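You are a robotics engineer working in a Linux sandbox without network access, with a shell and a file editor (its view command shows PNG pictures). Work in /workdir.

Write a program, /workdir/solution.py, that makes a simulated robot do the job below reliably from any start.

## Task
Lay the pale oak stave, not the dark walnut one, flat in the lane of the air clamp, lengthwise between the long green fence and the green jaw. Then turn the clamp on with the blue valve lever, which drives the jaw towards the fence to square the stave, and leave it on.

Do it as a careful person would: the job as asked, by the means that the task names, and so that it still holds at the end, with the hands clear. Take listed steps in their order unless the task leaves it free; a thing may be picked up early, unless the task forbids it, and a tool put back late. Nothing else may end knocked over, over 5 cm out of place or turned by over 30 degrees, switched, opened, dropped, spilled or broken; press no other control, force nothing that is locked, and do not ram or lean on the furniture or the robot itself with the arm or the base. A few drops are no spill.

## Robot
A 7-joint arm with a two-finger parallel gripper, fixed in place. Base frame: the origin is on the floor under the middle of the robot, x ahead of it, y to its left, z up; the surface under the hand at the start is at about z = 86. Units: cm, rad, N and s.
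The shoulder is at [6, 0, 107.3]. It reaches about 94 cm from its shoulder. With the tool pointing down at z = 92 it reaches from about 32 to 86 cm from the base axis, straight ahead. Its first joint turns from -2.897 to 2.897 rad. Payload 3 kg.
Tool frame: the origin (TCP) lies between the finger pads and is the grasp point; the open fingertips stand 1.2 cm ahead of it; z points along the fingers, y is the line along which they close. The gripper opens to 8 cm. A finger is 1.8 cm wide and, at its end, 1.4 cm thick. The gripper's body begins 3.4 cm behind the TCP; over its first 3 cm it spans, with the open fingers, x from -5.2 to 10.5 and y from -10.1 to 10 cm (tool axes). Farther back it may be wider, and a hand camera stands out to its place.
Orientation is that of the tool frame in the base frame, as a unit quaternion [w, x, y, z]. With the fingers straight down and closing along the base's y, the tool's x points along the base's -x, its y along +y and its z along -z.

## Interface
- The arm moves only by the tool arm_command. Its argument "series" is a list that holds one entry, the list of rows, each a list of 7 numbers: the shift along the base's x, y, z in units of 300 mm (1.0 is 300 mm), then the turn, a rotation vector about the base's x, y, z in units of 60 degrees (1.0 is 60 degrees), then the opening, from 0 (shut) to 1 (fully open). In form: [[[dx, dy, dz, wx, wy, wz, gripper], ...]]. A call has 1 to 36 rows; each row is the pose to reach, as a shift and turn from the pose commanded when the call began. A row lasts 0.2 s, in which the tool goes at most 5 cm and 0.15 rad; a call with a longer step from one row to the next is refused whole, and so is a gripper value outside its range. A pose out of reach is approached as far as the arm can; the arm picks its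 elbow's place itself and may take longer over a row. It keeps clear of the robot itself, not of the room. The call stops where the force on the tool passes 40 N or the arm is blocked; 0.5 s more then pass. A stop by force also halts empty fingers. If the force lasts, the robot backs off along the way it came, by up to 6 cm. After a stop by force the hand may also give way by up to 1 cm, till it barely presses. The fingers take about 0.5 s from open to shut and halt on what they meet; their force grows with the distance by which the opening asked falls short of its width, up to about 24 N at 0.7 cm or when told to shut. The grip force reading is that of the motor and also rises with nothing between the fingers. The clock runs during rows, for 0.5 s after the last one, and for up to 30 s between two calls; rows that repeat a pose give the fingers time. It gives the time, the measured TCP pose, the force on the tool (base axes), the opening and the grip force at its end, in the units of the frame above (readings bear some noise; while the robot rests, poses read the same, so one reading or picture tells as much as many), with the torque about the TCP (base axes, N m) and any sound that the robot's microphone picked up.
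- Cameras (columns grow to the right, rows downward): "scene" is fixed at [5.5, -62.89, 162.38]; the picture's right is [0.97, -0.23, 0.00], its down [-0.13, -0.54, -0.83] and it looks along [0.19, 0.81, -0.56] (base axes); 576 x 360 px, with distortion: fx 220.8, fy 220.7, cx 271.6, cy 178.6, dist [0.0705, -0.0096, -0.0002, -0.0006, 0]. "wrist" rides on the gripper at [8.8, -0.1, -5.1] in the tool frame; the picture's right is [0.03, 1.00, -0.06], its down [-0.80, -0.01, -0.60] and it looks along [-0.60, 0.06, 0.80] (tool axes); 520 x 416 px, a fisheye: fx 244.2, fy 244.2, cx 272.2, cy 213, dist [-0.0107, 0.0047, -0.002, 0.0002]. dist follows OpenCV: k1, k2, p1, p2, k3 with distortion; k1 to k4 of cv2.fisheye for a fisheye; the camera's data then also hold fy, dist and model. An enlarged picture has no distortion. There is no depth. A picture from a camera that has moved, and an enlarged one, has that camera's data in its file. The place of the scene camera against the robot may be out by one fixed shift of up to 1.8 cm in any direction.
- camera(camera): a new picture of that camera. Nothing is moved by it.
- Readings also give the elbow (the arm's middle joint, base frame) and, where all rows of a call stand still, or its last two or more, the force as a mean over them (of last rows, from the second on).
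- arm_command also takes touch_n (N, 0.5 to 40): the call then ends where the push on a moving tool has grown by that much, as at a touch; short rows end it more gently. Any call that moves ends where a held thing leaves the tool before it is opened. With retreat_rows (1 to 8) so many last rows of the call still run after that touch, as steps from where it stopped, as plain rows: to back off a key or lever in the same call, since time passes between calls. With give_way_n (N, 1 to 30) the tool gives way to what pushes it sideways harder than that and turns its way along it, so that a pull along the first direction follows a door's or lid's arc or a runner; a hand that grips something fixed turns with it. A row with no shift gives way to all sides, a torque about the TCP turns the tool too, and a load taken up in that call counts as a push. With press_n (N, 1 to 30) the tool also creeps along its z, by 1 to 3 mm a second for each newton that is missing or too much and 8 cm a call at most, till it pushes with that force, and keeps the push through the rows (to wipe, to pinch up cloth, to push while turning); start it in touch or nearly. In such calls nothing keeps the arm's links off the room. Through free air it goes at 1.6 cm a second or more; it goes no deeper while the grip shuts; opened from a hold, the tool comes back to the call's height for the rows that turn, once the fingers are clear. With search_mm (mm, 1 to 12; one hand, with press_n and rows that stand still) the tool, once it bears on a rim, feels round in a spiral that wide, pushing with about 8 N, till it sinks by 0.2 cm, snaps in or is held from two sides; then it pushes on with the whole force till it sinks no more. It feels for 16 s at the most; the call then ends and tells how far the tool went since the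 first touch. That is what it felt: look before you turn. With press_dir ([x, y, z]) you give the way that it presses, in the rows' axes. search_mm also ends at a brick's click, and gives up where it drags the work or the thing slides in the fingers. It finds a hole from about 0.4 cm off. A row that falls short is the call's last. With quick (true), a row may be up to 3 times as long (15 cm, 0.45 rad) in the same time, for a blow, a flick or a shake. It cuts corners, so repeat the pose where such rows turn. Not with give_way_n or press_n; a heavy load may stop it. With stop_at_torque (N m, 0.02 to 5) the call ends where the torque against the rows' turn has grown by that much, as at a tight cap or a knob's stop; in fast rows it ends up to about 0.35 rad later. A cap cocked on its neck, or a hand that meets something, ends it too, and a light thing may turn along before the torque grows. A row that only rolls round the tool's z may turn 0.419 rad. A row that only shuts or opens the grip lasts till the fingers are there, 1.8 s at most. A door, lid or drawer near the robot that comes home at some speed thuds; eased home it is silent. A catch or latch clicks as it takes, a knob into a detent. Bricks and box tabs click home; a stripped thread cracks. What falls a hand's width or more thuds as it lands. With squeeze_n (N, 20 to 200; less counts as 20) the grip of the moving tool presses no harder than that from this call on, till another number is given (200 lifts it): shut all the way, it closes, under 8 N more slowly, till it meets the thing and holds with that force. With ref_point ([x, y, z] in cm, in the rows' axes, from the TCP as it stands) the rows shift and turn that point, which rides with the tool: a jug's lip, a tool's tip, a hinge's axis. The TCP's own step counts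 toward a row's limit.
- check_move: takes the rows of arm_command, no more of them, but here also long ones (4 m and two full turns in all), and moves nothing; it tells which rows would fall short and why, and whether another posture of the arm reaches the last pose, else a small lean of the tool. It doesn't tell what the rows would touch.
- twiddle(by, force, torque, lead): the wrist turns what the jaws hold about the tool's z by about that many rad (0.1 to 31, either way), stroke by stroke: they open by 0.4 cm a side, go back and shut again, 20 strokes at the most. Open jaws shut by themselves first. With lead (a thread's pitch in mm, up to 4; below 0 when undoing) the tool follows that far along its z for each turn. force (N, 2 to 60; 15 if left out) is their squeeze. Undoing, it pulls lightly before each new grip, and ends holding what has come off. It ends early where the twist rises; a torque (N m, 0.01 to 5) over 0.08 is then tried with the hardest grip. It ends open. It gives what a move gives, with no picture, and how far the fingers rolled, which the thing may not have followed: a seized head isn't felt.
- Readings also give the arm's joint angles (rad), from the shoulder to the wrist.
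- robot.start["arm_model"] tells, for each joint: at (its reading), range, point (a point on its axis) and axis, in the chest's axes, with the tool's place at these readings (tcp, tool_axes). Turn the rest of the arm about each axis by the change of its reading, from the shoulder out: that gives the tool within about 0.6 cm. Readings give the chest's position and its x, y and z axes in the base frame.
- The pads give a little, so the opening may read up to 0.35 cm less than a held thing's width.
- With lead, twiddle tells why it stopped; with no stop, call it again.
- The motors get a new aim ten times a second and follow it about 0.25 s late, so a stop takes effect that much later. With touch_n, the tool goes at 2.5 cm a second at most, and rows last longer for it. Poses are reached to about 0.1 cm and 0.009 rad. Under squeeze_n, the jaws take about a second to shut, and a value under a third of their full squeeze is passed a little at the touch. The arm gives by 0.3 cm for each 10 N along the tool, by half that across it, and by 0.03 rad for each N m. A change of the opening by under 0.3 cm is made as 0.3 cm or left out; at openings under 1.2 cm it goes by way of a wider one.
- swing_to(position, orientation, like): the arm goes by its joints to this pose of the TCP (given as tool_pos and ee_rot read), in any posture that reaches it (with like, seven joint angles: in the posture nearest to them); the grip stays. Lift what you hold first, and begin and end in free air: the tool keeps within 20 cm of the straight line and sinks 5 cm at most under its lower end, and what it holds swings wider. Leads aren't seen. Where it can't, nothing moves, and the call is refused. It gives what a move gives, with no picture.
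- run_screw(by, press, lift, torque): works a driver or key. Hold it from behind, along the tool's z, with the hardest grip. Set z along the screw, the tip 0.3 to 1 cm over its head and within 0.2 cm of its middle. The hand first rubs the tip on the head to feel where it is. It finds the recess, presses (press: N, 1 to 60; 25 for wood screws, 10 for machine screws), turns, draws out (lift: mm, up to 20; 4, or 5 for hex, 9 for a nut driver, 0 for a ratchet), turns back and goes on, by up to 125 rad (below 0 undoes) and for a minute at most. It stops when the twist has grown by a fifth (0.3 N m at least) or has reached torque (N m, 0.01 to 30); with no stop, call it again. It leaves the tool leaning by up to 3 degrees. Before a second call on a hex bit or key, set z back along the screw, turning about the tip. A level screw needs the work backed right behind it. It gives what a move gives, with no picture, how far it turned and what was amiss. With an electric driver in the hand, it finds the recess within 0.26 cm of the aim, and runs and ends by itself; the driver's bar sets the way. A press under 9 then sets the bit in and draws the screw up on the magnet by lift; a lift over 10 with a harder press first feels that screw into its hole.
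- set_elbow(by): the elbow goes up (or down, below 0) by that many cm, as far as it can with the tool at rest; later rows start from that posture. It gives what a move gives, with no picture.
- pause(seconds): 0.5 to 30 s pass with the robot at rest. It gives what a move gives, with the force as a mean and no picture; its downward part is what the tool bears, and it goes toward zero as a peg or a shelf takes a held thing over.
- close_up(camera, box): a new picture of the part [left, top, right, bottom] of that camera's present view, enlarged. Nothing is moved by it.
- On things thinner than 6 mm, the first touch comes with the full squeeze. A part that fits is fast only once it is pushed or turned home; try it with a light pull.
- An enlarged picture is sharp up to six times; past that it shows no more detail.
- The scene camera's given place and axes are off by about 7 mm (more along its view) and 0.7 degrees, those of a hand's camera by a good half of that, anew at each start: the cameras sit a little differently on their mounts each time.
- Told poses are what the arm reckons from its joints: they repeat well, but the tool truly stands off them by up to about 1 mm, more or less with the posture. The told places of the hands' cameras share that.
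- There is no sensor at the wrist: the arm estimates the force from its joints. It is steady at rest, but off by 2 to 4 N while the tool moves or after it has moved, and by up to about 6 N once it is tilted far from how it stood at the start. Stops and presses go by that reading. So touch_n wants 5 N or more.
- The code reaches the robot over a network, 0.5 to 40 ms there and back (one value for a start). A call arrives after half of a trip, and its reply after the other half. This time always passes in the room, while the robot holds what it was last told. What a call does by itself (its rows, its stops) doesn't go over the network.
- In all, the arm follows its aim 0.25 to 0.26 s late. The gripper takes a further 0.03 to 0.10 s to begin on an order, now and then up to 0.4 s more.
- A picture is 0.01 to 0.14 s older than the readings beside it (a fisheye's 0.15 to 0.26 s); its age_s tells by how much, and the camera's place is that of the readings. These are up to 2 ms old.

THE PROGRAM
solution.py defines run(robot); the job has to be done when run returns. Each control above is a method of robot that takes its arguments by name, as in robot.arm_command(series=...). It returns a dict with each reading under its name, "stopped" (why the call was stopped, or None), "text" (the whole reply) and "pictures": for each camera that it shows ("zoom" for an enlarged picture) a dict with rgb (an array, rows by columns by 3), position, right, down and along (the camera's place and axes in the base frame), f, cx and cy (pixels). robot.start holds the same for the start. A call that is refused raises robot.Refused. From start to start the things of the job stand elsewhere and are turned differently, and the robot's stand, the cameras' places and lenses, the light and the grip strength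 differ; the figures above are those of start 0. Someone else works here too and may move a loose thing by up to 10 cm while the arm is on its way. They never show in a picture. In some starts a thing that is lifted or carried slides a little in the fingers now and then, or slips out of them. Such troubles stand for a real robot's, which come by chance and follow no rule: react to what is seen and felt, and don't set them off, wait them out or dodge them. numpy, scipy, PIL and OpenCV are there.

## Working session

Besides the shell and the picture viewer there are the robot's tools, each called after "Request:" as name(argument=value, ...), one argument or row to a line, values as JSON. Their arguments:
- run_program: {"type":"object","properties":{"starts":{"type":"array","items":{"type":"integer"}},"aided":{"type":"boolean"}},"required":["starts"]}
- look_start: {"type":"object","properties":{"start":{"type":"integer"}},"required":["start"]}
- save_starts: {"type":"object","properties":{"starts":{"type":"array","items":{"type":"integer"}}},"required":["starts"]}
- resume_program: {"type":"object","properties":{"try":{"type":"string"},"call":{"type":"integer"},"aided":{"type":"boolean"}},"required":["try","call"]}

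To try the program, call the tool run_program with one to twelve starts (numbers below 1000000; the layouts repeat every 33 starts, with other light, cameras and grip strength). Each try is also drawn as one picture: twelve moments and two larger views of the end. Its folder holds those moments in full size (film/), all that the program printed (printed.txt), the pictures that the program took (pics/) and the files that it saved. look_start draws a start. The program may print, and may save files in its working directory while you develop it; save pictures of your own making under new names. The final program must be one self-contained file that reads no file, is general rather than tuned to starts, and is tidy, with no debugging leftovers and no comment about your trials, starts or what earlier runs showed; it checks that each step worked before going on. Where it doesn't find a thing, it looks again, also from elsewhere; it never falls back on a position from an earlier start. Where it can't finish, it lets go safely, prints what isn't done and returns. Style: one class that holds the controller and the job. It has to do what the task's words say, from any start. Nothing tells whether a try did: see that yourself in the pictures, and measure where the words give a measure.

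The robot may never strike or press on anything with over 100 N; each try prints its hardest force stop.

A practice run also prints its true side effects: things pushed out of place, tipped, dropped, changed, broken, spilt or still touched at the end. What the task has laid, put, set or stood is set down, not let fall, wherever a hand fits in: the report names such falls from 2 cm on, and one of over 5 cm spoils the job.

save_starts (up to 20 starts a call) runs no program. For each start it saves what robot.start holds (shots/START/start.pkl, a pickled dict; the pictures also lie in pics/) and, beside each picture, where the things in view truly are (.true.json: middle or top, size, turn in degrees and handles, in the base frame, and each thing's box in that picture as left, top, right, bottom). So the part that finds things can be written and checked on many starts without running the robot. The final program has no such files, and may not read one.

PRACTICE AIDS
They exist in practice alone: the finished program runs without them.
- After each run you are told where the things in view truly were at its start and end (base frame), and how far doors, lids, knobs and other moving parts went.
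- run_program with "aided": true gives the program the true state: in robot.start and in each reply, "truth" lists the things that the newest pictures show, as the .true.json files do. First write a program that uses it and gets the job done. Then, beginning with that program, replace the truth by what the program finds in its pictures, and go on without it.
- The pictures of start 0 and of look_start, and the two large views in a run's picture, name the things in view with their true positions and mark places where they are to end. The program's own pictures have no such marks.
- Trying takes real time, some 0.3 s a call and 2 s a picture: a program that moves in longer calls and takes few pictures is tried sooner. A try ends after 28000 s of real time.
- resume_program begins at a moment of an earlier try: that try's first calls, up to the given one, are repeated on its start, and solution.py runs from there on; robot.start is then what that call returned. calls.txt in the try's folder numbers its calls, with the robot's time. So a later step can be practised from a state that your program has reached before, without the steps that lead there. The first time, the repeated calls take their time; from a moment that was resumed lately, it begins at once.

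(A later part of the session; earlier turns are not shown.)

```bash
cd /workdir && wc -l dev/job.py && sed -n 1,420p dev/job.py
```

```text
666 dev/job.py
"""Lay the oak stave in the lane of the air clamp, then open the clamp's valve.

Lengths are in cm, angles in rad, and a pose is a 4 x 4 matrix. The job is planned in
the clamp's frame: its origin is on the bed in the middle of the lane, x runs along the
lane away from the valve's end, y from the fence towards the jaw, and z up. The hand's
frame sits at the TCP, with z up the fingers, y along their closing line and the camera
towards -x.
"""
import cv2
import numpy as np
from scipy.ndimage import gaussian_filter1d
from scipy.optimize import least_squares
from scipy.spatial.transform import Rotation


class StaveClampJob:
    # Shapes, as the low and high corners of boxes.
    PLATE = np.array([[-24.0, -12.5, -2.0], [24.0, 42.5, 0.0]])
    FENCE = np.array([[-22.0, -12.5, 0.0], [22.0, -9.5, 4.0]])
    JAW = np.array([[-15.0, 9.5, 0.2], [15.0, 12.5, 3.5]])
    CYLINDER = np.array([[-4.5, 17.0, 0.0], [4.5, 41.0, 8.0]])
    STAVE = np.array([[-13.0, -3.0, -1.5], [13.0, 3.0, 1.5]])
    BENCH_Z = -2.0
    PIVOT = np.array([-15.0, 29.5, 9.0])
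    LEVER_OPEN = np.pi / 2

    # Weights of red, green and blue, by one set of which a face stands out from what borders it.
    GREEN = np.array([[-0.8, 1.0, 0.4]])
    DARK = np.array([[-0.7, 0.0, 0.2]])
    OAK = np.array([[0.3, 0.4, 0.3], [0.4, 0.0, -0.4]])

    TOOL_IN_HAND = np.diag([-1.0, 1.0, -1.0, 1.0])
    TIP = 1.2               # fingertips below the TCP
    PALM = 3.4              # gripper body above the TCP
    FREE_STEP = 4.0         # travel per row through free air
    GUARDED_STEP = 0.5      # travel per row where something may be met
    TOUCH_N = 7.0           # ends a move of the empty hand
    FIRM_N = 11.0           # ends a move with the stave
    LEVER_N = 32.0          # no further nudge at the lever beyond this push
    ELBOW_ROLL = 0.7        # the third joint's angle for work at the valve
    MAX_ROWS = 36

    CARRY_Z = 3.0           # the carried stave's middle, so that it just clears the bed
    MOUTH_X = -38.0         # the carried stave's middle as it passes the fence's end
    CLEAR_PLACE = (-29.0, -21.0)    # on the bench, where the whole hand has room
    MAX_PICKS = 12
    MAX_PUSHES = 4

    def __init__(self, robot):
        self.robot = robot
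        self.reading = robot.start
        self.aim = self.hand_in_base()
        self.opening = 1.0
        self.clamp = self.pose(z=86.0 - self.BENCH_Z)   # the clamp's frame in the base frame
        self.mount = np.zeros(6)                        # error of the hand camera's told pose
        self.doubted = None                             # where a close look last missed the stave

    # ------------------------------------------------------------------ the job

    def run(self):
        steps = [("find the clamp", self.locate_clamp),
                 ("lay the oak stave in the lane", self.lay_stave),
                 ("turn the valve on", self.open_valve),
                 ("confirm the result", self.confirm)]
        for index, (_, step) in enumerate(steps):
            try:
                step()
            except (RuntimeError, self.robot.Refused) as trouble:
                self.let_go()
                print(f"Stopped: {trouble}. Not done:", "; ".join(s[0] for s in steps[index:]))
                return

    def locate_clamp(self):
        """Find the clamp, then fix its pose and the camera's error by sight and touch."""
        for view in self.search_views():
            if not self.spot_clamp(view):
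                continue
            back_from_pipe = self.pose(min(0.0, -34.0 - self.hand()[0, 3])) @ self.hand()
            self.travel(back_from_pipe, self.pose(-34, 2, 34))
            views = [self.look_from(self.pose(-24, 2, 30, pitch=0.25))]
            if not self.spot_clamp(views[0]):
                continue
            self.align_clamp(views, height_known=False)
            views.append(self.look_from(self.pose(-15, -5, 22, yaw=1.1)))
            views.append(self.look_from(self.pose(-15, 5, 22, yaw=-1.1)))
            if self.align_clamp(views, height_known=False):
                self.feel_bed()
                if self.align_clamp(views, height_known=True):
                    return
        raise RuntimeError("the clamp was not found")

    def search_views(self):
        """Yield the first picture, then pictures from a sweep high up and near the base."""
        yield self.make_view(self.robot.start["pictures"]["wrist"])
        heading = np.arctan2(*self.robot.start["tool_pos"][1::-1])
        for turn in (0.0, -0.5, -1.0, -0.25, 0.5, 1.0):
            station = self.pose(yaw=heading + turn) @ self.pose(42, 0, 130)
            yield self.look_from(np.linalg.inv(self.clamp) @ station)

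    def feel_bed(self):
        """Take the bed's height from a light touch with the shut fingers."""
        self.opening = 0.0
        for x, y in ((-18.0, 0.0), (-21.0, 16.0)):
            self.travel(self.pose(x, y, 14))
            self.travel(self.pose(x, y, 6.5))
            missed = self.move(self.pose(x, y, self.TIP - 2.0), step=0.25, touch=self.TOUCH_N)
            height = self.hand()[2, 3] - self.TIP
            self.rise(14)
            if not missed and abs(height) < 1.8:
                self.clamp = self.clamp @ self.pose(z=height)
                self.opening = 1.0
                return
        raise RuntimeError("the clamp's bed was not felt where it was seen")

    def lay_stave(self):
        """Look, grip and carry, afresh after each upset, till the stave is set down in the lane."""
        if self.read_lever() > self.LEVER_OPEN / 2:
            raise RuntimeError("the valve is on already, so the lane is not safe to reach into")
        stave = self.find_stave(self.pose(-15, -20))
        for _ in range(self.MAX_PICKS):
            grip, balanced = self.plan_grip(stave)
            laid = False
            if grip is None:
                self.slide_clear(stave)
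            elif self.take(stave, grip):
                hold = np.linalg.inv(stave) @ grip
                if balanced:
                    laid = self.carry(stave, hold)
                else:
                    self.draw_clear(stave, hold)
                stave = self.hand() @ np.linalg.inv(hold)
            self.release()
            stave = self.find_stave(stave)
            if laid and self.lies_in_lane(stave, sideways=2.0):
                return
        raise RuntimeError("the stave would not stay in the fingers or in the lane")

    def plan_grip(self, stave):
        """Return a hand pose that has room at the stave, and whether it is fit for carrying.

        That is a deep grip at the middle, else any grip to draw it along by, else None.
        """
        shape = self.hand_shape()
        for stations, least_depth in (((0.0,), 2.1), (np.arange(-11.75, -4.0, 0.25), 0.7)):
            grips = [stave @ self.pose(x, 0, 0.1) for x in stations]
            lifts = [self.lift_needed(self.apply(grip, shape)) for grip in grips]
            best = np.argmin(np.add(lifts, 0.02 * np.abs(np.add(stations, 9.0))))
            if self.STAVE[1, 2] + self.TIP - 0.1 - lifts[best] >= least_depth:
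                return self.pose(z=lifts[best]) @ grips[best], stations[best] == 0.0
        return None, False

    def hover(self, stave, target):
        """Come down to just over the stave, above the target; is the stave still in its place?"""
        over = self.pose(z=stave[2, 3] + 4.5 - target[2, 3]) @ target
        self.travel(self.pose(z=5.0) @ over)
        if not self.move(over, touch=self.TOUCH_N):
            return False
        confirmed = self.doubted is not None and np.linalg.norm((stave - self.doubted)[:3, 3]) < 0.4
        if confirmed or self.still_there(self.look(), stave):
            self.doubted = None
            return True
        print("The stave is not seen where it was; looking again.")
        self.doubted = stave
        return False

    def take(self, stave, grip):
        """Shut the fingers on the stave; is it held?"""
        if not (self.hover(stave, grip) and self.move(grip, touch=self.TOUCH_N)):
            return False
        self.set_opening(0.0)
        return self.holding()

    def draw_clear(self, stave, hold):
        """Draw the stave by its end along what it lies on, away from the fence."""
        self.move(self.pose(z=0.15) @ self.clear_place(stave) @ hold, touch=self.FIRM_N)

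    def slide_clear(self, stave):
        """Slide a stave that no finger fits beside along the fence, by the fingertips on its top."""
        self.opening = 0.0
        top = stave @ self.pose(-3.0, 0, self.STAVE[1, 2] + self.TIP)
        if not self.hover(stave, top):
            return
        if not self.move(self.pose(z=-0.8) @ top, step=0.2, touch=self.TOUCH_N):
            self.move(self.pose(-9.0) @ self.hand(), step=0.4, press=10.0)
            self.move(self.pose(z=2.0) @ self.hand(), step=self.GUARDED_STEP)

    def clear_place(self, stave):
        """The nearest pose of the lying stave at which its middle can be gripped."""
        x, y, z = stave[:3, 3]
        if y > self.FENCE[0, 1]:
            return self.pose(x, 0, z, pitch=-np.arcsin(stave[2, 0]))
        return self.pose(min(x, self.CLEAR_PLACE[0]), self.CLEAR_PLACE[1], z)

    def carry(self, stave, hold):
        """Carry the stave into the lane and set it down; did that work?"""
        lifted = self.pose(z=self.CARRY_Z - stave[2, 3]) @ stave @ hold
        legs = [self.pose(*corner, self.CARRY_Z) @ hold for corner in self.route(*stave[:2, 3])]
        arrived = (self.move(lifted, step=self.GUARDED_STEP) and self.holding()
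                   and all(self.move(leg, touch=self.FIRM_N) and self.holding() for leg in legs))
        if not arrived and self.holding():
            print("The carried stave met something; setting it down to grip it afresh.")
            self.move(self.pose(-1.0) @ self.hand(), step=self.GUARDED_STEP)
        borne = self.set_down()
        if not self.holding():
            print("The stave left the fingers; picking it up again.")
        return arrived and borne and self.holding()

    def route(self, x, y):
        """The corners of a low way from this place round the fence's end to the lane's middle.

        On this way a stave that slips lands flat, not on the fence or off the bench.
        """
        entry_x = self.MOUTH_X + 6
        through_mouth = [(self.MOUTH_X, -5.0), (entry_x, 0.0), (0.0, 0.0)]
        if y < self.FENCE[0, 1] and x > self.MOUTH_X + 1:
            return [(self.MOUTH_X, -20.0), *through_mouth]
        if y < -5.0 and x < entry_x:
            return through_mouth
        return [(max(x, entry_x), 0.0), (0.0, 0.0)]

    def set_down(self):
        """Lower what the fingers hold till it bears on something; did it?"""
        if self.reading["finger_gap"] < 2.0:
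            return False
        drop = self.hand()[2, 3] - (self.BENCH_Z + self.TIP - 0.3)
        return not self.move(self.pose(z=-drop) @ self.hand(), step=0.15, touch=self.FIRM_N)

    def release(self):
        """Free what the fingers hold and go straight up; empty fingers open only up there."""
        if self.reading["finger_gap"] > 2.0:
            self.set_opening(1.0)
        self.rise(13)
        self.opening = 1.0

    def lies_in_lane(self, stave, sideways):
        """Does the stave lie flat and lengthwise on the bed, level with the jaw?"""
        x, y, z = stave[:3, 3]
        return (abs(x) < 2.0 and abs(y) < sideways and abs(z - self.STAVE[1, 2]) < 0.3
                and abs(stave[1, 0]) < 0.07 and abs(stave[2, 0]) < 0.03)

    def open_valve(self):
        """Push the lever round to its stop, and again if it is seen to stand short of it."""
        angle = self.read_lever()
        for _ in range(self.MAX_PUSHES):
            self.tuck_elbow()
            self.push_lever(angle)
            angle = self.read_lever()
            if angle > self.LEVER_OPEN - 0.08:
                print(f"The valve lever stands at {np.degrees(angle):.0f} degrees.")
                return
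        raise RuntimeError(f"the lever stays at {np.degrees(angle):.0f} degrees")

    def tuck_elbow(self):
        """Roll the upper arm, in free air, so that the elbow keeps away from the air pipe's side."""
        self.travel(self.pose(-9, 6, 24, yaw=np.pi / 2))
        joints = list(self.reading["joint angles"])
        joints[0], joints[2] = joints[0] + joints[2] - self.ELBOW_ROLL, self.ELBOW_ROLL
        try:
            self.reading = self.robot.swing_to(position=list(self.reading["tool_pos"]),
                                               orientation=list(self.reading["ee_rot"]), like=joints)
        except self.robot.Refused:
            self.reading = self.robot.set_elbow(by=20.0)
        self.aim = self.hand_in_base()
        if self.reading["stopped"]:
            raise RuntimeError(f"the elbow's swing ended early ({self.reading['stopped']})")

    def push_lever(self, angle):
        """Sweep the lever from this angle to its stop with the side of the shut fingers."""
        self.opening = 0.0
        behind = self.pusher(angle, gap=1.2)
        self.travel(self.pose(z=8.0) @ behind, self.pose(z=3.5) @ behind)
        arc = [self.pusher(a) for a in (*np.arange(angle, self.LEVER_OPEN, 0.055), self.LEVER_OPEN)]
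        if self.move(behind, touch=self.TOUCH_N) and self.move(*arc, step=self.GUARDED_STEP):
            self.press_home()
        x, y, _ = self.hand()[:3, 3] - self.PIVOT
        self.move(self.pose(0.15 * y, -0.15 * x) @ self.hand(), step=self.GUARDED_STEP)
        self.rise(17)

    def press_home(self):
        """Nudge the lever on till the hand gains no more way against it."""
        for nudge in np.arange(0.2, 2.1, 0.2):
            before = self.hand()[0, 3]
            if (not self.move(self.pusher(self.LEVER_OPEN, gap=-nudge)) or before - self.hand()[0, 3] < 0.06
                    or np.linalg.norm(self.reading["force"]) > self.LEVER_N):
                return

    def pusher(self, angle, gap=0.0):
        """The hand's pose with the fingers' leading corner this far behind the lever's grip.

        The air pipe rises just beyond the open lever, so the hand stays broadside to it and
        leans away, which keeps the wrist and the forearm off it.
        """
        corner = self.apply(self.pose(*self.PIVOT, yaw=angle), np.array([7.2, -0.8 - gap, 0.35]))
        return self.pose(*(corner + [1.2, -0.8, 0.0]), yaw=np.pi / 2, pitch=-0.25)

    def confirm(self):
        """Take the hand clear, look at the lane once more and tell how things stand."""
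        self.opening = 1.0
        self.travel(self.pose(-30, 12, 26, yaw=np.pi / 2))
        for station in (self.pose(-26, 0, 30), self.pose(-16, -2, 30, pitch=0.15)):
            view = self.look_from(station)
            stave = self.spot_stave(view)
            if stave is not None and self.lies_in_lane(stave, sideways=7.0):
                print(f"The stave lies in the lane, {stave[0, 3]:.1f} cm along and "
                      f"{stave[1, 3]:.1f} cm across from its middle.")
                advance = self.jaw_travel(view)
                print(f"The jaw has advanced by {advance:.1f} cm." if advance > 0.5
                      else "The valve is on, but the jaw has not moved.")
                return
        raise RuntimeError("the stave is not seen in the lane any more")

    def let_go(self):
        """Set down whatever is held and take the hand clear."""
        try:
            if self.opening == 0.0:
                self.set_down()
            self.release()
            self.rise(22)
        except self.robot.Refused as refusal:
            print(f"The hand could not be taken clear: {refusal}")

    # ------------------------------------------------------------------ seeing

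    def look_from(self, station):
        self.travel(station)
        return self.look()

    def look(self):
        """Take a picture once the arm has settled, since pictures lag behind the readings."""
        self.reading = self.robot.pause(seconds=0.5)
        return self.make_view(self.robot.camera(camera="wrist")["pictures"]["wrist"])

    def make_view(self, picture):
        """A hand camera picture, with the camera's and the hand's pose in the base frame."""
        camera = np.eye(4)
        camera[:3] = np.column_stack([picture[key] for key in ("right", "down", "along", "position")])
        image = cv2.GaussianBlur(np.asarray(picture["rgb"], np.float32), (0, 0), 0.7)
        return dict(picture, image=image, camera=camera, hand=self.hand_in_base(),
                    gap=self.reading["finger_gap"])

    def camera_pose(self, view, mount):
        return np.linalg.inv(self.clamp) @ view["camera"] @ self.pose(*mount)

    def sample(self, view, points):
        """Colours at a grid of points, and which of them are in view and not behind the hand."""
        camera = self.camera_pose(view, self.mount)
        x, y, z = np.moveaxis(self.apply(np.linalg.inv(camera), points), -1, 0)
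        radius = np.hypot(x, y) + 1e-9
        angle = np.arctan2(radius, z)
        scale = angle * np.polyval([*view["dist"][3::-1], 1.0], angle ** 2) / radius
        column = (view["cx"] + view["f"] * x * scale).astype(np.float32)
        row = (view["cy"] + view["fy"] * y * scale).astype(np.float32)
        colours = cv2.remap(view["image"], column, row, cv2.INTER_LINEAR)
        height, width = view["image"].shape[:2]
        seen = (angle < 0.93) & (column > 1) & (column < width - 2) & (row > 1) & (row < height - 2)

        to_hand = np.linalg.inv(view["hand"]) @ self.clamp
        eye, points = (to_hand @ camera)[:3, 3], self.apply(to_hand, points)
        inner, outer = view["gap"] / 2 - 0.3, view["gap"] / 2 + 2.8
        for box in ([[-1.2, inner, -1.4], [1.2, outer, 4.0]], [[-1.2, -outer, -1.4], [1.2, -inner, 4.0]],
                    [[-1.8, -10.5, self.PALM], [3.0, 10.5, 30.0]]):
            seen &= ~self.hidden(eye, points, np.array(box))
        return colours, seen

    def spot_clamp(self, view):
        """Put the clamp's frame where the fence, jaw and plate match the picture; did they?"""
        points = self.grid(-125, 125, -125, 125, 1.0, self.FENCE[1, 2] - 1.0)
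        colours, seen = self.sample(view, points)
        red, _, blue = np.moveaxis(colours, -1, 0)
        woody = np.clip((red - blue) / (red + blue + 10) / 0.06 - 2.0, -1, 1)
        features = (np.dstack([self.greenness(colours), woody]) * seen[..., None]).astype(np.float32)
        patch = self.grid(-50, 50, -50, 50, 1.0, 0.0)
        best_score, best_pose = 0.0, None
        for yaw in np.radians(np.arange(-180, 180, 2.5)):
            local = self.apply(self.pose(yaw=-yaw), patch)
            to_bars = np.minimum(self.distance(local, self.FENCE), self.distance(local, self.JAW))
            to_plate = self.distance(local, self.PLATE)
            masks = [to_bars == 0, (to_bars > 1) & (to_bars < 5), (to_plate > 1) & (to_plate < 5), to_plate == 0]
            bars, by_bars, by_plate, plate = (mask / mask.sum() for mask in masks)
            template = np.dstack([bars - by_bars, 0.25 * (by_plate - plate)]).astype(np.float32)
            _, score, _, (column, row) = cv2.minMaxLoc(cv2.matchTemplate(features, template, cv2.TM_CCORR))
            if score > best_score:
                best_score, best_pose = score, self.pose(*points[row + 50, column + 50, :2], yaw=yaw)
        if best_score < 0.4:
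            return False
        self.clamp = self.clamp @ best_pose
        return True

    def align_clamp(self, views, height_known):
        """Refine the clamp's frame and the camera's error by the clamp's edges; do they fit?"""
        faces = [(self.FENCE, self.GREEN), (self.JAW, self.GREEN), (self.PLATE, self.DARK)]
        spread = [3.0, 3.0, 0.0 if height_known else 1.5, 0.1, 0.0, 0.0]
        found, support = self.align(views, faces, np.zeros(6), spread, calibrate=True)
        self.clamp = self.clamp @ self.pose(*found)
        return np.nanmean(support) > 0.55

    def find_stave(self, near):
        """Return the oak stave's pose, looking first at the given pose, then all round the clamp."""
        x, y = np.clip(near[:2, 3] - (3, 0), (-34, -26), (-8, 4))
        for place in ((x, y, 20), (-24, -20, 28), (-12, 0, 26), (-32, -6, 24), (-8, -22, 20)):
            stave = self.spot_stave(self.look_from(self.pose(*place, pitch=0.3)))
            if stave is not None:
                return stave
        raise RuntimeError("the oak stave was not found")

    def spot_stave(self, view):
        """The pose of the pale stave in this picture, or None."""
        levels = np.array([self.BENCH_Z, 0.0]) + self.STAVE[1, 2]
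        guesses = sorted((self.match_stave(view, z) for z in (*levels, levels.mean())), reverse=True)
        for score, guess in guesses:
            if score < 0.25:
                break
            found, support = self.align([view], [(self.STAVE, self.OAK)], guess, [3, 3, 2, 0.2, 0.15, 0])
            level = levels[int(self.distance(found, self.PLATE) == 0)]
            if abs(found[4]) < 0.05 and abs(found[2] - level) < 1.2:
                found[2], found[4] = level, 0.0
                found, support = self.align([view], [(self.STAVE, self.OAK)], found, [3, 3, 0, 0.2, 0, 0])
            if np.all(np.nan_to_num(support) > 0.5):
                return self.pose(*found)
        return None
```

```bash
cd /workdir && ls runs | tail -20 && python3 dev/clear.py runs/022* 2>&1 | tail -30
```

```text
017_start28
018_start4
019_start26
019_start28
020_start26
020_start28
021_start14
021_start28
022_start2014
022_start2015
022_start2021
022_start2022
022_start2024
022_start2025
022_start2027
022_start2028
022_start2029
022_start2031
022_start2032
022_start2033
runs/022_start2014 min clearance 5.2 tcp [-13.2  36.    9.5] wrist [-21.4  26.9  28.4] elbow [-52.    8.2  44.3] t 136.9 start 17.3 jmargin [1.7 1.  2.1 0.2 2.6 1.1 1.1]
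runs/022_start2015 min clearance 5.4 tcp [-12.9  35.8   9.4] wrist [-20.9  26.4  28.2] elbow [-50.2   6.1  44.8] t 160.0 start 16.8 jmargin [1.5 1.  2.1 0.2 2.6 1.  1. ]
runs/022_start2021 min clearance 5.2 tcp [-13.3  36.    9.4] wrist [-21.7  27.5  28.4] elbow [-52.9  10.5  45.1] t 147.4 start 32.2 jmargin [1.9 0.9 2.1 0.3 2.7 1.1 1.1]
runs/022_start2022 min clearance 5.1 tcp [-13.2  36.    9.4] wrist [-21.6  27.7  28.6] elbow [-52.4  10.8  46.2] t 132.8 start 45.2 jmargin [2.1 1.1 2.  0.2 2.6 1.1 1.1]
runs/022_start2024 min clearance 5.1 tcp [-13.1  36.    9.3] wrist [-21.4  27.3  28.4] elbow [-53.2   9.6  43. ] t 143.2 start 14.1 jmargin [1.5 0.9 2.1 0.3 2.5 1.2 1.1]
runs/022_start2025 min clearance 5.4 tcp [-13.   35.8   9.4] wrist [-21.3  27.3  28.5] elbow [-52.9  10.6  44.8] t 142.8 start 49.7 jmargin [2.3 0.9 2.  0.3 2.6 1.1 1.1]
runs/022_start2027 min clearance 5.3 tcp [-12.9  35.9   9.4] wrist [-21.3  27.3  28.5] elbow [-53.1  10.   43.6] t 132.3 start 21.6 jmargin [1.5 0.8 2.  0.3 2.4 1.1 1.1]
runs/022_start2028 min clearance 5.3 tcp [-13.2  35.8   9.4] wrist [-21.1  26.5  28.3] elbow [-51.1   6.4  43.7] t 138.9 start 16.3 jmargin [1.5 0.9 2.  0.2 2.5 1.1 1. ]
runs/022_start2029 min clearance 5.4 tcp [-13.   35.8   9.4] wrist [-20.8  26.5  28.3] elbow [-50.1   6.5  45.2] t 145.5 start 49.4 jmargin [2.1 1.  2.  0.1 2.6 1.1 1. ]
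runs/022_start2031 min clearance 5.2 tcp [-13.1  36.    9.4] wrist [-21.6  27.7  28.5] elbow [-52.7  11.   45.8] t 133.2 start 23.2 jmargin [0.5 0.7 0.9 0.3 2.  1.2 1.3]
runs/022_start2032 min clearance 5.3 tcp [-13.   35.9   9.5] wrist [-20.9  26.3  28.3] elbow [-51.3   6.   42.5] t 134.5 start 35.2 jmargin [1.8 0.9 2.  0.3 2.6 1.  1. ]
runs/022_start2033 min clearance 5.3 tcp [-13.1  35.9   9.5] wrist [-21.4  27.4  28.5] elbow [-52.   10.1  46.2] t 136.9 start 9.3 jmargin [1.6 1.  2.  0.2 2.5 1.1 1.1]
```

```bash
cd /workdir && sed -n 420,670p dev/job.py
```

```text
        return None

    def match_stave(self, view, z):
        """Score and pose numbers of the best stave-sized patch at this height that is paler than the bench."""
        cell, reach = 0.4, 38
        points = self.grid(-62, 42, -50, 26, cell, z + self.STAVE[1, 2])
        colours, seen = self.sample(view, points)
        woody = seen & (colours[..., 0] > 1.15 * colours[..., 2] + 5)
        if not woody.any():
            return 0.0, []
        light = np.log(colours @ self.OAK[0] + 5)
        pale = (np.clip((light - np.median(light[woody])) / 0.3, 0, 1) * woody).astype(np.float32)
        patch = self.grid(-reach * cell, reach * cell, -reach * cell, reach * cell, cell, 0.0)
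        matches = []
        for yaw in np.radians(np.arange(-90, 90, 2.5)):
            away = self.distance(self.apply(self.pose(yaw=-yaw), patch), self.STAVE)
            inside, around = away == 0, (away > 0) & (away < 1.6)
            template = (inside / inside.sum() - around / around.sum()).astype(np.float32)
            _, score, _, (column, row) = cv2.minMaxLoc(cv2.matchTemplate(pale, template, cv2.TM_CCORR))
            matches.append((score, [*points[row + reach, column + reach, :2], z, yaw, 0.0, 0.0]))
        return max(matches)

    def still_there(self, view, stave):
        """Does a close picture show the stave's sides, and its ends if in view, at this pose?"""
        _, _, _, sides, offsets = self.trace(view, stave, self.STAVE, self.OAK, 1.5)
        there = np.abs(offsets) < np.where(sides < 2, 1.1, 0.6)
        return {2, 3} <= set(sides) and all(there[sides == side].mean() > 0.5 for side in set(sides))

    def read_lever(self):
        """The lever's angle from shut, by the direction of its blue grip from the pivot."""
        angles = np.radians(np.arange(-10, 100.1, 0.5))
        grip = self.grid(5.0, 9.0, -0.75, 0.75, 0.25, 0.0).reshape(-1, 3)
        points = np.array([self.apply(self.pose(*self.PIVOT, yaw=angle), grip) for angle in angles])
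        for place in ((-24, 27, 20), (-25, 22, 24)):
            colours, seen = self.sample(self.look_from(self.pose(*place, yaw=np.pi / 2)), points)
            red, green, blue = np.moveaxis(colours, -1, 0)
            blueness = np.maximum(blue - np.maximum(red, green), 0) / (blue + 10)
            scores = (blueness * seen).mean(axis=1)
            scores -= np.median(scores)
            if scores.max() > 0.1:
                near_peak = np.abs(angles - angles[scores.argmax()]) < 0.15
                return np.average(angles, weights=np.maximum(scores - 0.75 * scores.max(), 0) * near_peak)
        raise RuntimeError("the valve lever was not found")

    def jaw_travel(self, view):
        """How far the jaw stands from its rest, towards the fence."""
        travels = np.arange(0.0, 13.0, 0.25)
        top = self.grid(*self.JAW[:, 0], *self.JAW[:, 1], 0.5, self.JAW[1, 2]).reshape(-1, 3)
        colours, seen = self.sample(view, top - travels[:, None, None] * [0, 1, 0])
        rough = travels[np.argmax((self.greenness(colours) * colours[..., 1] * seen).mean(axis=1))]
        found, _ = self.align([view], [(self.JAW, self.GREEN)], [0, -rough, 0, 0, 0, 0], [0, 2, 0, 0, 0, 0])
        return -found[1]

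    def trace(self, view, pose, box, colour, reach):
        """Look for a box's outline within reach of where the pose puts it.

        For each station in view, return its point and edge direction on the box, the camera's
        ray to the edge found, its side (-x, +x, -y, +y) and the edge's offset (inf for none).
        """
        camera = self.camera_pose(view, self.mount)
        eye = self.apply(np.linalg.inv(pose), camera[:3, 3])
        points, normals, sides = [], [], []
        for side, (axis, end) in enumerate(((0, 0), (0, 1), (1, 0), (1, 1))):
            normal = np.eye(3)[axis] * (2 * end - 1)
            low, high = box[:, 1 - axis] + [0.6, -0.6]
            for along in np.linspace(low, high, int(np.clip(2 * (high - low), 5, 30))):
                point = np.full(3, box[1, 2] - 0.05)
                point[axis], point[1 - axis] = box[end, axis] - 0.05 * normal[axis], along
                if box is self.PLATE and (eye - point) @ normal > 0:
                    point[2] = box[0, 2]        # the plate's sides are as dark as its top
                points.append(point)
                normals.append(normal)
                sides.append(side)
        points, normals, sides = np.array(points), np.array(normals), np.array(sides)

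        offsets = np.arange(-reach - 0.2, reach + 0.21, 0.04)
        profile = self.apply(pose, points[:, None] + offsets[:, None] * normals[:, None])
        colours, seen = self.sample(view, profile)
        usable = seen.all(axis=1)
        for other in (self.FENCE, self.JAW, self.CYLINDER):
            if other is not box:
                usable &= ~self.hidden(camera[:3, 3], self.apply(pose, points), other)
        fall = np.max(-gaussian_filter1d(colours @ colour.T, 2.5, axis=1, order=1), axis=2)
        best = np.argmax(fall * np.exp(-0.7 * (offsets / reach) ** 2), axis=1)
        index = np.arange(len(best))
        rays = self.apply(np.linalg.inv(camera), profile[index, best])
        rays /= np.linalg.norm(rays, axis=1, keepdims=True)
        found = np.where(fall[index, best] > 0.6, offsets[best], np.inf)
        return [part[usable] for part in (points, np.cross(normals, [0, 0, 1]), rays, sides, found)]

    def align(self, views, faces, guess, spread, calibrate=False):
        """Fit the pose numbers of some boxes, and if asked the camera's error, to their outlines.

        spread tells how far each number may be from its guess. Return the numbers and, for
        each of the four sides, the share of its stations that fit (nan if it is out of view).
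        """
        prior = np.r_[guess, np.zeros(6)]
        spread = np.r_[spread, np.repeat([0.45, 0.007], 3) * calibrate]
        free = spread > 0
        state = np.r_[guess, self.mount]

        def pixel_errors(traces):
            errors = []
            for view, (points, edges, rays, _, offsets) in traces:
                to_camera = np.linalg.inv(self.camera_pose(view, state[6:])) @ self.pose(*state[:6])
                planes = np.cross(self.apply(to_camera, points), edges @ to_camera[:3, :3].T)
                error = view["f"] * (planes * rays).sum(axis=1) / np.linalg.norm(planes, axis=1)
                errors.append(np.where(np.isfinite(offsets), error, 99.0))
            return np.concatenate(errors)

        def misfit(values, traces, scale):
            state[free] = values
            errors = pixel_errors(traces) / scale
            return np.r_[np.sign(errors) * np.sqrt(np.log1p(errors ** 2)), (state - prior)[free] / spread[free]]

        for reach in (2.0, 1.2, 0.7, 0.4):
            traces = [(view, self.trace(view, self.pose(*state[:6]), box, colour, reach))
                      for view in views for box, colour in faces]
            state[free] = least_squares(misfit, state[free], x_scale=spread[free], max_nfev=10,
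                                        args=(traces, 1.5 * reach)).x
            self.mount = state[6:].copy()
        fits = np.abs(pixel_errors(traces)) < 1.5
        sides = np.concatenate([trace[3] for _, trace in traces])
        support = [fits[sides == side].mean() if np.sum(sides == side) > 2 else np.nan for side in range(4)]
        return state[:6], np.array(support)

    @staticmethod
    def greenness(colours):
        red, green, blue = np.moveaxis(colours, -1, 0)
        return np.clip((green - red) / (green + red + 10) / 0.12, 0, 1) * (green > 0.85 * blue)

    # ------------------------------------------------------------------ moving

    def hand_in_base(self):
        w, x, y, z = self.reading["ee_rot"]
        tool = self.pose(*self.reading["tool_pos"])
        tool[:3, :3] = Rotation.from_quat([x, y, z, w]).as_matrix()
        return tool @ self.TOOL_IN_HAND

    def hand(self):
        return np.linalg.inv(self.clamp) @ self.hand_in_base()

    def holding(self):
        return self.opening == 0.0 and abs(self.reading["finger_gap"] - 2 * self.STAVE[1, 1]) < 0.5

    def set_opening(self, opening):
        if opening != self.opening:
            self.opening = opening
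            self.send([self.aim] * 5, {})

    def rise(self, height):
        hand = self.hand()
        if hand[2, 3] < height:
            self.move(self.pose(z=height - hand[2, 3]) @ hand, step=2.0)

    def travel(self, *targets):
        """Go through these poses in free air."""
        if not self.move(*targets):
            raise RuntimeError(f"a free move ended early ({self.reading['stopped'] or 'out of reach'})")
        self.aim = self.hand_in_base()

    def move(self, *targets, step=None, touch=None, press=None):
        """Take the hand in straight lines through these poses; did it get there unstopped?"""
        step = step or (self.GUARDED_STEP if touch else self.FREE_STEP)
        goals, last = [], self.aim
        for target in targets:
            target = self.clamp @ target
            shift, turn = self.difference(last, target)
            rows = int(max(np.linalg.norm(shift) / step, np.linalg.norm(turn) / (0.033 * step))) + 1
            for share in np.arange(1, rows + 1) / rows:
                goal = self.pose(*(last[:3, 3] + share * shift))
                goal[:3, :3] = Rotation.from_rotvec(share * turn).as_matrix() @ last[:3, :3]
                goals.append(goal)
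            last = target
        goals.append(last)
        options = {name: value for name, value in (("touch_n", touch), ("press_n", press)) if value}
        return all(self.send(goals[first:first + self.MAX_ROWS], options)
                   for first in range(0, len(goals), self.MAX_ROWS))

    def send(self, goals, options):
        """Run one arm command through hand poses in the base frame; did it reach the last?"""
        rows = []
        for goal in goals:
            shift, turn = self.difference(self.aim, goal)
            rows.append(np.r_[shift / 30.0, turn / np.radians(60), self.opening].tolist())
        self.reading = self.robot.arm_command(series=[rows], **options)
        hand = self.hand_in_base()
        arrived = self.reading["stopped"] is None and np.linalg.norm((hand - goals[-1])[:3, 3]) < 1.5
        self.aim = goals[-1] if arrived else hand
        return arrived

    # ------------------------------------------------------------------ geometry

    def hand_shape(self):
        """Points on the outside of the open fingers and under the gripper's body and camera."""
        fingers = [(x, side * y, z) for x in (-1.05, 1.05) for side in (-1, 1)
                   for z in np.arange(-self.TIP, self.PALM, 0.2)
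                   for y in (4.0, min(5.4 + 0.34 * (z + self.TIP), 6.7))]
        body = self.grid(-3.5, 5.5, -10.25, 10.25, 0.5, self.PALM)
        camera = self.grid(-12, -4, -3, 3, 1.0, self.PALM - 0.5)
        return np.vstack([fingers, body.reshape(-1, 3), camera.reshape(-1, 3)])

    def lift_needed(self, points):
        """How far these points have to go up to be clear of the bench and the clamp."""
        ground = np.full(len(points), self.BENCH_Z)
        for box in (self.PLATE, self.JAW, self.FENCE, self.CYLINDER):
            ground[self.distance(points, box) < 0.35] = box[1, 2]
        return max(0.0, np.max(ground + 0.25 - points[:, 2]))

    @staticmethod
    def pose(x=0.0, y=0.0, z=0.0, yaw=0.0, pitch=0.0, roll=0.0):
        matrix = np.eye(4)
        matrix[:3, :3] = Rotation.from_euler("ZYX", [yaw, pitch, roll]).as_matrix()
        matrix[:3, 3] = x, y, z
        return matrix

    @staticmethod
    def apply(pose, points):
        return points @ pose[:3, :3].T + pose[:3, 3]

    @staticmethod
    def difference(start, end):
        """The shift and the rotation vector that lead from one pose to another."""
        return end[:3, 3] - start[:3, 3], Rotation.from_matrix(end[:3, :3] @ start[:3, :3].T).as_rotvec()

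    @staticmethod
    def grid(x0, x1, y0, y1, cell, z):
        x, y = np.meshgrid(np.arange(x0, x1 + cell / 2, cell), np.arange(y0, y1 + cell / 2, cell))
        return np.dstack([x, y, np.full_like(x, z)])

    @staticmethod
    def distance(points, box):
        """Level distance of points from a box; zero over it."""
        flat = points[..., :2]
        return np.linalg.norm(flat - np.clip(flat, box[0, :2], box[1, :2]), axis=-1)

    @staticmethod
    def hidden(eye, points, box):
        """Which points lie behind or in a box, seen from the eye."""
        rays = points - eye + 1e-9
        first, second = (box[0] - eye) / rays, (box[1] - eye) / rays
        enter, leave = np.minimum(first, second).max(axis=-1), np.maximum(first, second).min(axis=-1)
        return (enter < leave) & (enter < 1.0) & (leave > 0.0)


def run(robot):
    StaveClampJob(robot).run()
```

```bash
cd /workdir && for d in runs/022*; do echo == $d; grep -E "spot_stave|still_there|not seen|left the" $d/log.txt | cut -c1-160; done | head -120; cat dev/wrap.py
```

```text
== runs/022_start2014
[34.9] spot_stave => (-12.00 -23.55 -0.50 | 17.3 0.0 0.0) base (71.18 20.97 87.79 | 62.7 0.0 0.0)
[40.6] still_there => True 
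[61.1] spot_stave => (-28.98 -20.98 -0.50 | -0.3 0.0 0.0) base (57.42 10.69 87.79 | 45.1 0.0 0.0)
[66.6] still_there => True 
[112.1] spot_stave => (0.06 0.05 1.50 | -0.0 0.0 0.0) base (62.86 46.12 89.79 | 45.3 0.0 0.0)
[148.3] spot_stave => (0.02 -0.07 1.50 | -0.2 0.0 0.0) base (62.92 46.02 89.79 | 45.2 0.0 0.0)
== runs/022_start2015
[34.3] spot_stave => (-15.82 -19.62 -0.50 | 4.8 0.0 0.0) base (62.56 22.07 86.70 | 49.4 0.0 0.0)
[40.0] still_there => False 
[44.0] spot_stave => (-21.32 -20.88 -0.50 | 4.8 0.0 0.0) base (59.53 17.31 86.70 | 49.4 0.0 0.0)
[49.9] still_there => True 
[65.8] spot_stave => (-29.02 -21.04 -0.50 | 0.1 0.0 0.0) base (54.17 11.78 86.70 | 44.7 0.0 0.0)
[71.1] still_there => True 
[77.7]   send 9 {} op 0.0 -> False (-28.94 -21.01 3.13 | 0.1 0.2 0.2) F [-0.7  1.3  0. ] gap 2.27 0.2 stopped in row 9: the held thing left the tool; the comman
[84.6] spot_stave => (-29.07 -21.36 -0.50 | 0.9 0.0 0.0) base (54.36 11.52 86.70 | 45.5 0.0 0.0)
[90.1] still_there => True 
[135.8] spot_stave => (0.11 -0.00 1.50 | 0.4 0.0 0.0) base (60.10 47.22 88.70 | 45.0 0.0 0.0)
[171.4] spot_stave => (0.07 -0.01 1.50 | 0.3 0.0 0.0) base (60.08 47.18 88.70 | 45.0 0.0 0.0)
== runs/022_start2021
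[35.1] spot_stave => (-14.07 -15.81 -0.50 | -0.5 0.0 0.0) base (67.18 20.68 87.56 | 42.7 0.0 0.0)
[40.9] still_there => True 
[58.2] spot_stave => (-28.92 -20.95 -0.50 | -0.1 0.0 0.0) base (59.88 6.76 87.56 | 43.1 0.0 0.0)
[63.8] still_there => False 
[68.0] spot_stave => (-24.26 -23.12 -0.50 | 0.0 0.0 0.0) base (64.76 8.37 87.56 | 43.3 0.0 0.0)
[73.8] still_there => True 
[122.2] spot_stave => (0.10 -0.02 1.50 | -0.1 0.0 0.0) base (66.69 41.89 89.56 | 43.1 0.0 0.0)
[159.0] spot_stave => (0.05 -0.09 1.50 | -0.1 0.0 0.0) base (66.70 41.80 89.56 | 43.1 0.0 0.0)
== runs/022_start2022
[34.4] spot_stave => (-14.76 -17.84 -0.50 | 6.8 0.0 0.0) base (63.46 22.97 88.58 | 57.2 0.0 0.0)
[40.1] still_there => True 
[58.2] spot_stave => (-28.99 -21.01 -0.50 | -0.0 0.0 0.0) base (56.82 9.99 88.58 | 50.3 0.0 0.0)
[63.7] still_there => True 
[109.1] spot_stave => (-0.04 0.02 1.50 | -0.2 0.0 0.0) base (59.10 45.70 90.58 | 50.2 0.0 0.0)
[146.1] spot_stave => (-0.00 -0.12 1.50 | -0.3 0.0 0.0) base (59.24 45.64 90.58 | 50.0 0.0 0.0)
== runs/022_start2024
[35.2] spot_stave => (-14.91 -15.90 -0.50 | 1.6 0.0 0.0) base (64.32 28.85 88.47 | 51.3 0.0 0.0)
[40.9] still_there => True 
[57.8] spot_stave => (-28.96 -21.06 -0.50 | -0.1 0.0 0.0) base (59.17 14.80 88.47 | 49.6 0.0 0.0)
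[63.3] still_there => False 
[67.4] spot_stave => (-32.92 -29.05 -0.50 | 0.0 0.0 0.0) base (62.70 6.61 88.47 | 49.7 0.0 0.0)
[72.9] still_there => True 
[118.7] spot_stave => (-0.08 0.03 1.50 | -0.0 0.0 0.0) base (61.76 50.47 90.47 | 49.7 0.0 0.0)
[155.5] spot_stave => (-0.11 -0.07 1.50 | -0.1 0.0 0.0) base (61.82 50.38 90.47 | 49.6 0.0 0.0)
== runs/022_start2025
[34.4] spot_stave => (-14.35 -21.06 -0.50 | -3.6 0.0 0.0) base (72.36 15.36 87.21 | 39.1 0.0 0.0)
[40.1] still_there => True 
[57.0] spot_stave => (-28.99 -21.17 -0.50 | -0.3 0.0 0.0) base (61.68 5.35 87.21 | 42.5 0.0 0.0)
[62.5] still_there => False 
[66.6] spot_stave => (-23.30 -26.91 -0.50 | 0.6 0.0 0.0) base (69.75 4.99 87.21 | 43.3 0.0 0.0)
[72.1] still_there => True 
[120.5] spot_stave => (0.06 -0.00 1.50 | 0.2 0.0 0.0) base (68.65 40.60 89.21 | 42.9 0.0 0.0)
[154.2] spot_stave => (-0.01 0.03 1.50 | 0.2 0.0 0.0) base (68.58 40.58 89.21 | 42.9 0.0 0.0)
== runs/022_start2027
[34.5] spot_stave => (-16.06 -21.50 -0.50 | 4.8 0.0 0.0) base (70.92 12.95 88.01 | 44.4 0.0 0.0)
[40.2] still_there => True 
[58.2] spot_stave => (-29.04 -21.05 -0.50 | 0.2 0.0 0.0) base (60.63 5.03 88.01 | 39.7 0.0 0.0)
[63.5] still_there => True 
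[108.8] spot_stave => (0.03 0.01 1.50 | 0.3 0.0 0.0) base (69.63 39.78 90.01 | 39.8 0.0 0.0)
[144.6] spot_stave => (-0.02 -0.02 1.50 | 0.2 0.0 0.0) base (69.61 39.73 90.01 | 39.8 0.0 0.0)
== runs/022_start2028
[34.8] spot_stave => (-14.11 -17.42 -0.50 | 0.4 0.0 0.0) base (65.13 22.93 86.73 | 41.9 0.0 0.0)
[40.5] still_there => False 
[44.5] spot_stave => (-22.26 -20.46 -0.50 | 0.5 0.0 0.0) base (61.04 15.24 86.73 | 42.1 0.0 0.0)
[50.2] still_there => True 
[63.9] spot_stave => (-28.91 -20.97 -0.50 | -0.0 0.0 0.0) base (56.40 10.45 86.73 | 41.5 0.0 0.0)
[69.2] still_there => True 
[114.9] spot_stave => (-0.02 0.01 1.50 | -0.1 0.0 0.0) base (64.12 45.32 88.73 | 41.5 0.0 0.0)
[150.3] spot_stave => (-0.02 -0.03 1.50 | -0.1 0.0 0.0) base (64.15 45.28 88.73 | 41.5 0.0 0.0)
== runs/022_start2029
[34.9] spot_stave => (-14.36 -20.21 -0.50 | 6.2 0.0 0.0) base (61.92 22.72 88.45 | 54.1 0.0 0.0)
[40.6] still_there => False 
[44.7] spot_stave => (-9.01 -19.51 -0.50 | 6.4 0.0 0.0) base (64.99 27.16 88.45 | 54.2 0.0 0.0)
[50.3] still_there => True 
[71.4] spot_stave => (-28.99 -20.92 -0.50 | 0.4 0.0 0.0) base (52.63 11.39 88.45 | 48.3 0.0 0.0)
[77.0] still_there => True 
[122.3] spot_stave => (0.10 -0.04 1.50 | -0.0 0.0 0.0) base (56.67 46.97 90.45 | 47.8 0.0 0.0)
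[157.9] spot_stave => (0.02 -0.08 1.50 | -0.0 0.0 0.0) base (56.65 46.89 90.45 | 47.8 0.0 0.0)
== runs/022_start2031
[34.5] spot_stave => (-14.36 -17.28 -0.50 | 1.2 0.0 0.0) base (66.53 21.92 87.02 | 46.7 0.0 0.0)
[40.3] still_there => True 
[57.3] spot_stave => (-29.00 -20.92 -0.50 | 0.0 0.0 0.0) base (58.85 8.93 87.02 | 45.5 0.0 0.0)
[62.9] still_there => True 
[108.5] spot_stave => (0.04 0.02 1.50 | -0.0 0.0 0.0) base (64.29 44.32 89.02 | 45.5 0.0 0.0)
[145.6] spot_stave => (-0.01 0.00 1.50 | -0.0 0.0 0.0) base (64.27 44.27 89.02 | 45.5 0.0 0.0)
== runs/022_start2032
[35.0] spot_stave => (-15.81 -17.52 -0.50 | 6.7 0.0 0.0) base (61.10 31.22 86.91 | 57.5 0.0 0.0)
[40.9] still_there => True 
[59.1] spot_stave => (-29.01 -20.97 -0.50 | 0.1 0.0 0.0) base (55.43 18.81 86.91 | 50.8 0.0 0.0)
[64.8] still_there => True 
[110.7] spot_stave => (0.10 0.11 1.50 | 0.1 0.0 0.0) base (57.51 54.69 88.91 | 50.9 0.0 0.0)
[146.2] spot_stave => (0.02 0.08 1.50 | 0.1 0.0 0.0) base (57.49 54.61 88.91 | 50.9 0.0 0.0)
== runs/022_start2033
[35.4] spot_stave => (-13.34 -22.40 -0.50 | 9.1 0.0 0.0) base (71.80 12.30 87.04 | 49.9 0.0 0.0)
[41.2] still_there => True 
[60.6] spot_stave => (-28.98 -20.84 -0.50 | 0.2 0.0 0.0) base (58.94 3.26 87.04 | 41.1 0.0 0.0)
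[66.0] still_there => True 
[112.1] spot_stave => (0.14 0.06 1.50 | -0.2 0.0 0.0) base (67.31 38.10 89.04 | 40.7 0.0 0.0)
[149.5] spot_stave => (0.11 0.02 1.50 | -0.2 0.0 0.0) base (67.31 38.06 89.04 | 40.6 0.0 0.0)


# ---- development logging ----
import time as _time
_Base = StaveClampJob
class StaveClampJob(_Base):
    def __init__(self, robot):
        self.logf = open("log.txt", "w"); self.npic = 0; self.joints = []; np.set_printoptions(suppress=True)
        super().__init__(robot)
    def log(self, *a):
        print(f"[{self.reading['t']:.1f}]", *a, file=self.logf, flush=True)
    @staticmethod
    def fmt(p):
        if p is None: return "None"
        e = Rotation.from_matrix(p[:3, :3]).as_euler("ZYX", degrees=True)
        return "(%.2f %.2f %.2f | %.1f %.1f %.1f)" % (*p[:3, 3], *e)
    def look(self):
        self.npic += 1; self.log("look", self.npic, self.fmt(self.hand()))
        v = super().look()
        import pickle
        pickle.dump(dict(view={k: x for k, x in v.items() if k != "image"}, clamp=self.clamp, mount=self.mount), open(f"view{self.npic:02d}.pkl", "wb"))
        return v
    def send(self, goals, options):
        r = super().send(goals, options); d = self.reading
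        self.log("  send", len(goals), options, "op", self.opening, "->", r, self.fmt(self.hand()), "F", np.round(self.clamp[:3,:3].T @ d["force"], 1), "gap", d["finger_gap"], d["finger_force"], d["stopped"], d.get("sound") or "")
        self.joints.append((d["t"], list(d["joint angles"]), self.clamp.copy()))
        import pickle
        pickle.dump((self.robot.start.get("arm_model"), self.robot.start["chest position"], self.joints), open("joints.pkl", "wb"))
        return r
    def align(self, views, faces, guess, spread, calibrate=False):
        r = super().align(views, faces, guess, spread, calibrate)
        self.log("  align", np.round(guess, 2), "->", np.round(r[0], 3), np.round(r[1], 2), np.round(self.mount, 3) if calibrate else "")
        return r
def _wrap(name):
    f = getattr(_Base, name)
    def g(self, *a, **k):
        r = f(self, *a, **k)
        def s(x):
            if isinstance(x, np.ndarray) and x.shape == (4, 4): return self.fmt(x)
            if isinstance(x, (tuple, list)): return [s(y) for y in x]
            if isinstance(x, (float, np.floating)): return round(float(x), 3)
            return x
        self.log(name, "=>", s(r), ("clamp " + self.fmt(self.clamp)) if "clamp" in name or "bed" in name else ("base " + self.fmt(self.clamp @ r)) if name == "spot_stave" and r is not None else "")
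        return r
    setattr(StaveClampJob, name, g)
for _n in "spot_clamp align_clamp feel_bed plan_grip hover take carry set_down spot_stave match_stave still_there read_lever jaw_travel slide_clear draw_clear".split():
    if hasattr(_Base, _n): _wrap(_n)
```

```bash
cd /workdir && ls; ls runs; ls runs/022_start2014; cat runs/022_start2014/printed.txt; ls shots/0 shots/0/pics; cat shots/0/pics/*scene*.true.json
```

```text
dev
pics
runs
shots
solution.py
start0
002_start1
004_start7
005_start7
006_start7
007_start16
007_start2
007_start28
007_start4
008_start12
008_start13
008_start14
009_start10
009_start12
009_start16
009_start2
009_start3
009_start7
011_start0
011_start13
011_start28
011_start7
012_start13
012_start25
012_start28
012_start4
013_start13
013_start28
013_start4
014_start4
015_start10
015_start1003
015_start1006
015_start17
015_start21
015_start26
015_start28
015_start3
015_start31
015_start4
015_start5
015_start6
016_start28
017_start28
018_start4
019_start26
019_start28
020_start26
020_start28
021_start14
021_start28
022_start2014
022_start2015
022_start2021
022_start2022
022_start2024
022_start2025
022_start2027
022_start2028
022_start2029
022_start2031
022_start2032
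022_start2033
calls.txt
film
film.png
joints.pkl
log.txt
pics
printed.txt
solution.py
view01.pkl
view02.pkl
view03.pkl
view04.pkl
view05.pkl
view06.pkl
view07.pkl
view08.pkl
view09.pkl
view10.pkl
view11.pkl
view12.pkl
The valve lever stands at 90 degrees.
The stave lies in the lane, 0.0 cm along and -0.1 cm across from its middle.
The valve is on, but the jaw has not moved.
shots/0:
pics
start.pkl

shots/0/pics:
000_scene.json
000_scene.png
000_scene.true.json
000_wrist.json
000_wrist.png
000_wrist.true.json
{"time_s": 0.0, "things": [{"name": "oak stave", "centre": [65.5, 11.7, 87.5], "size": [26.0, 6.0, 3.0], "yaw": 45.0, "tilt": 0, "foot_top_z": [86.0, 89.0], "box": [340, 189, 366, 226]}, {"name": "air clamp bed", "top": [65.4, 35.1, 88.0], "size": [40.0, 18.0], "yaw": 39.0}, {"name": "air clamp valve", "centre": [38.6, 51.4, 97.0], "handles": [[40.4, 52.9, 97.0]], "moves": "turns", "axis": [0.0, 0.0, 1.0], "pivot": [35.2, 48.7, 97.0], "now": 0.0, "shut_open": [0.0, 90.0], "box": [277, 154, 288, 163]}]}
```

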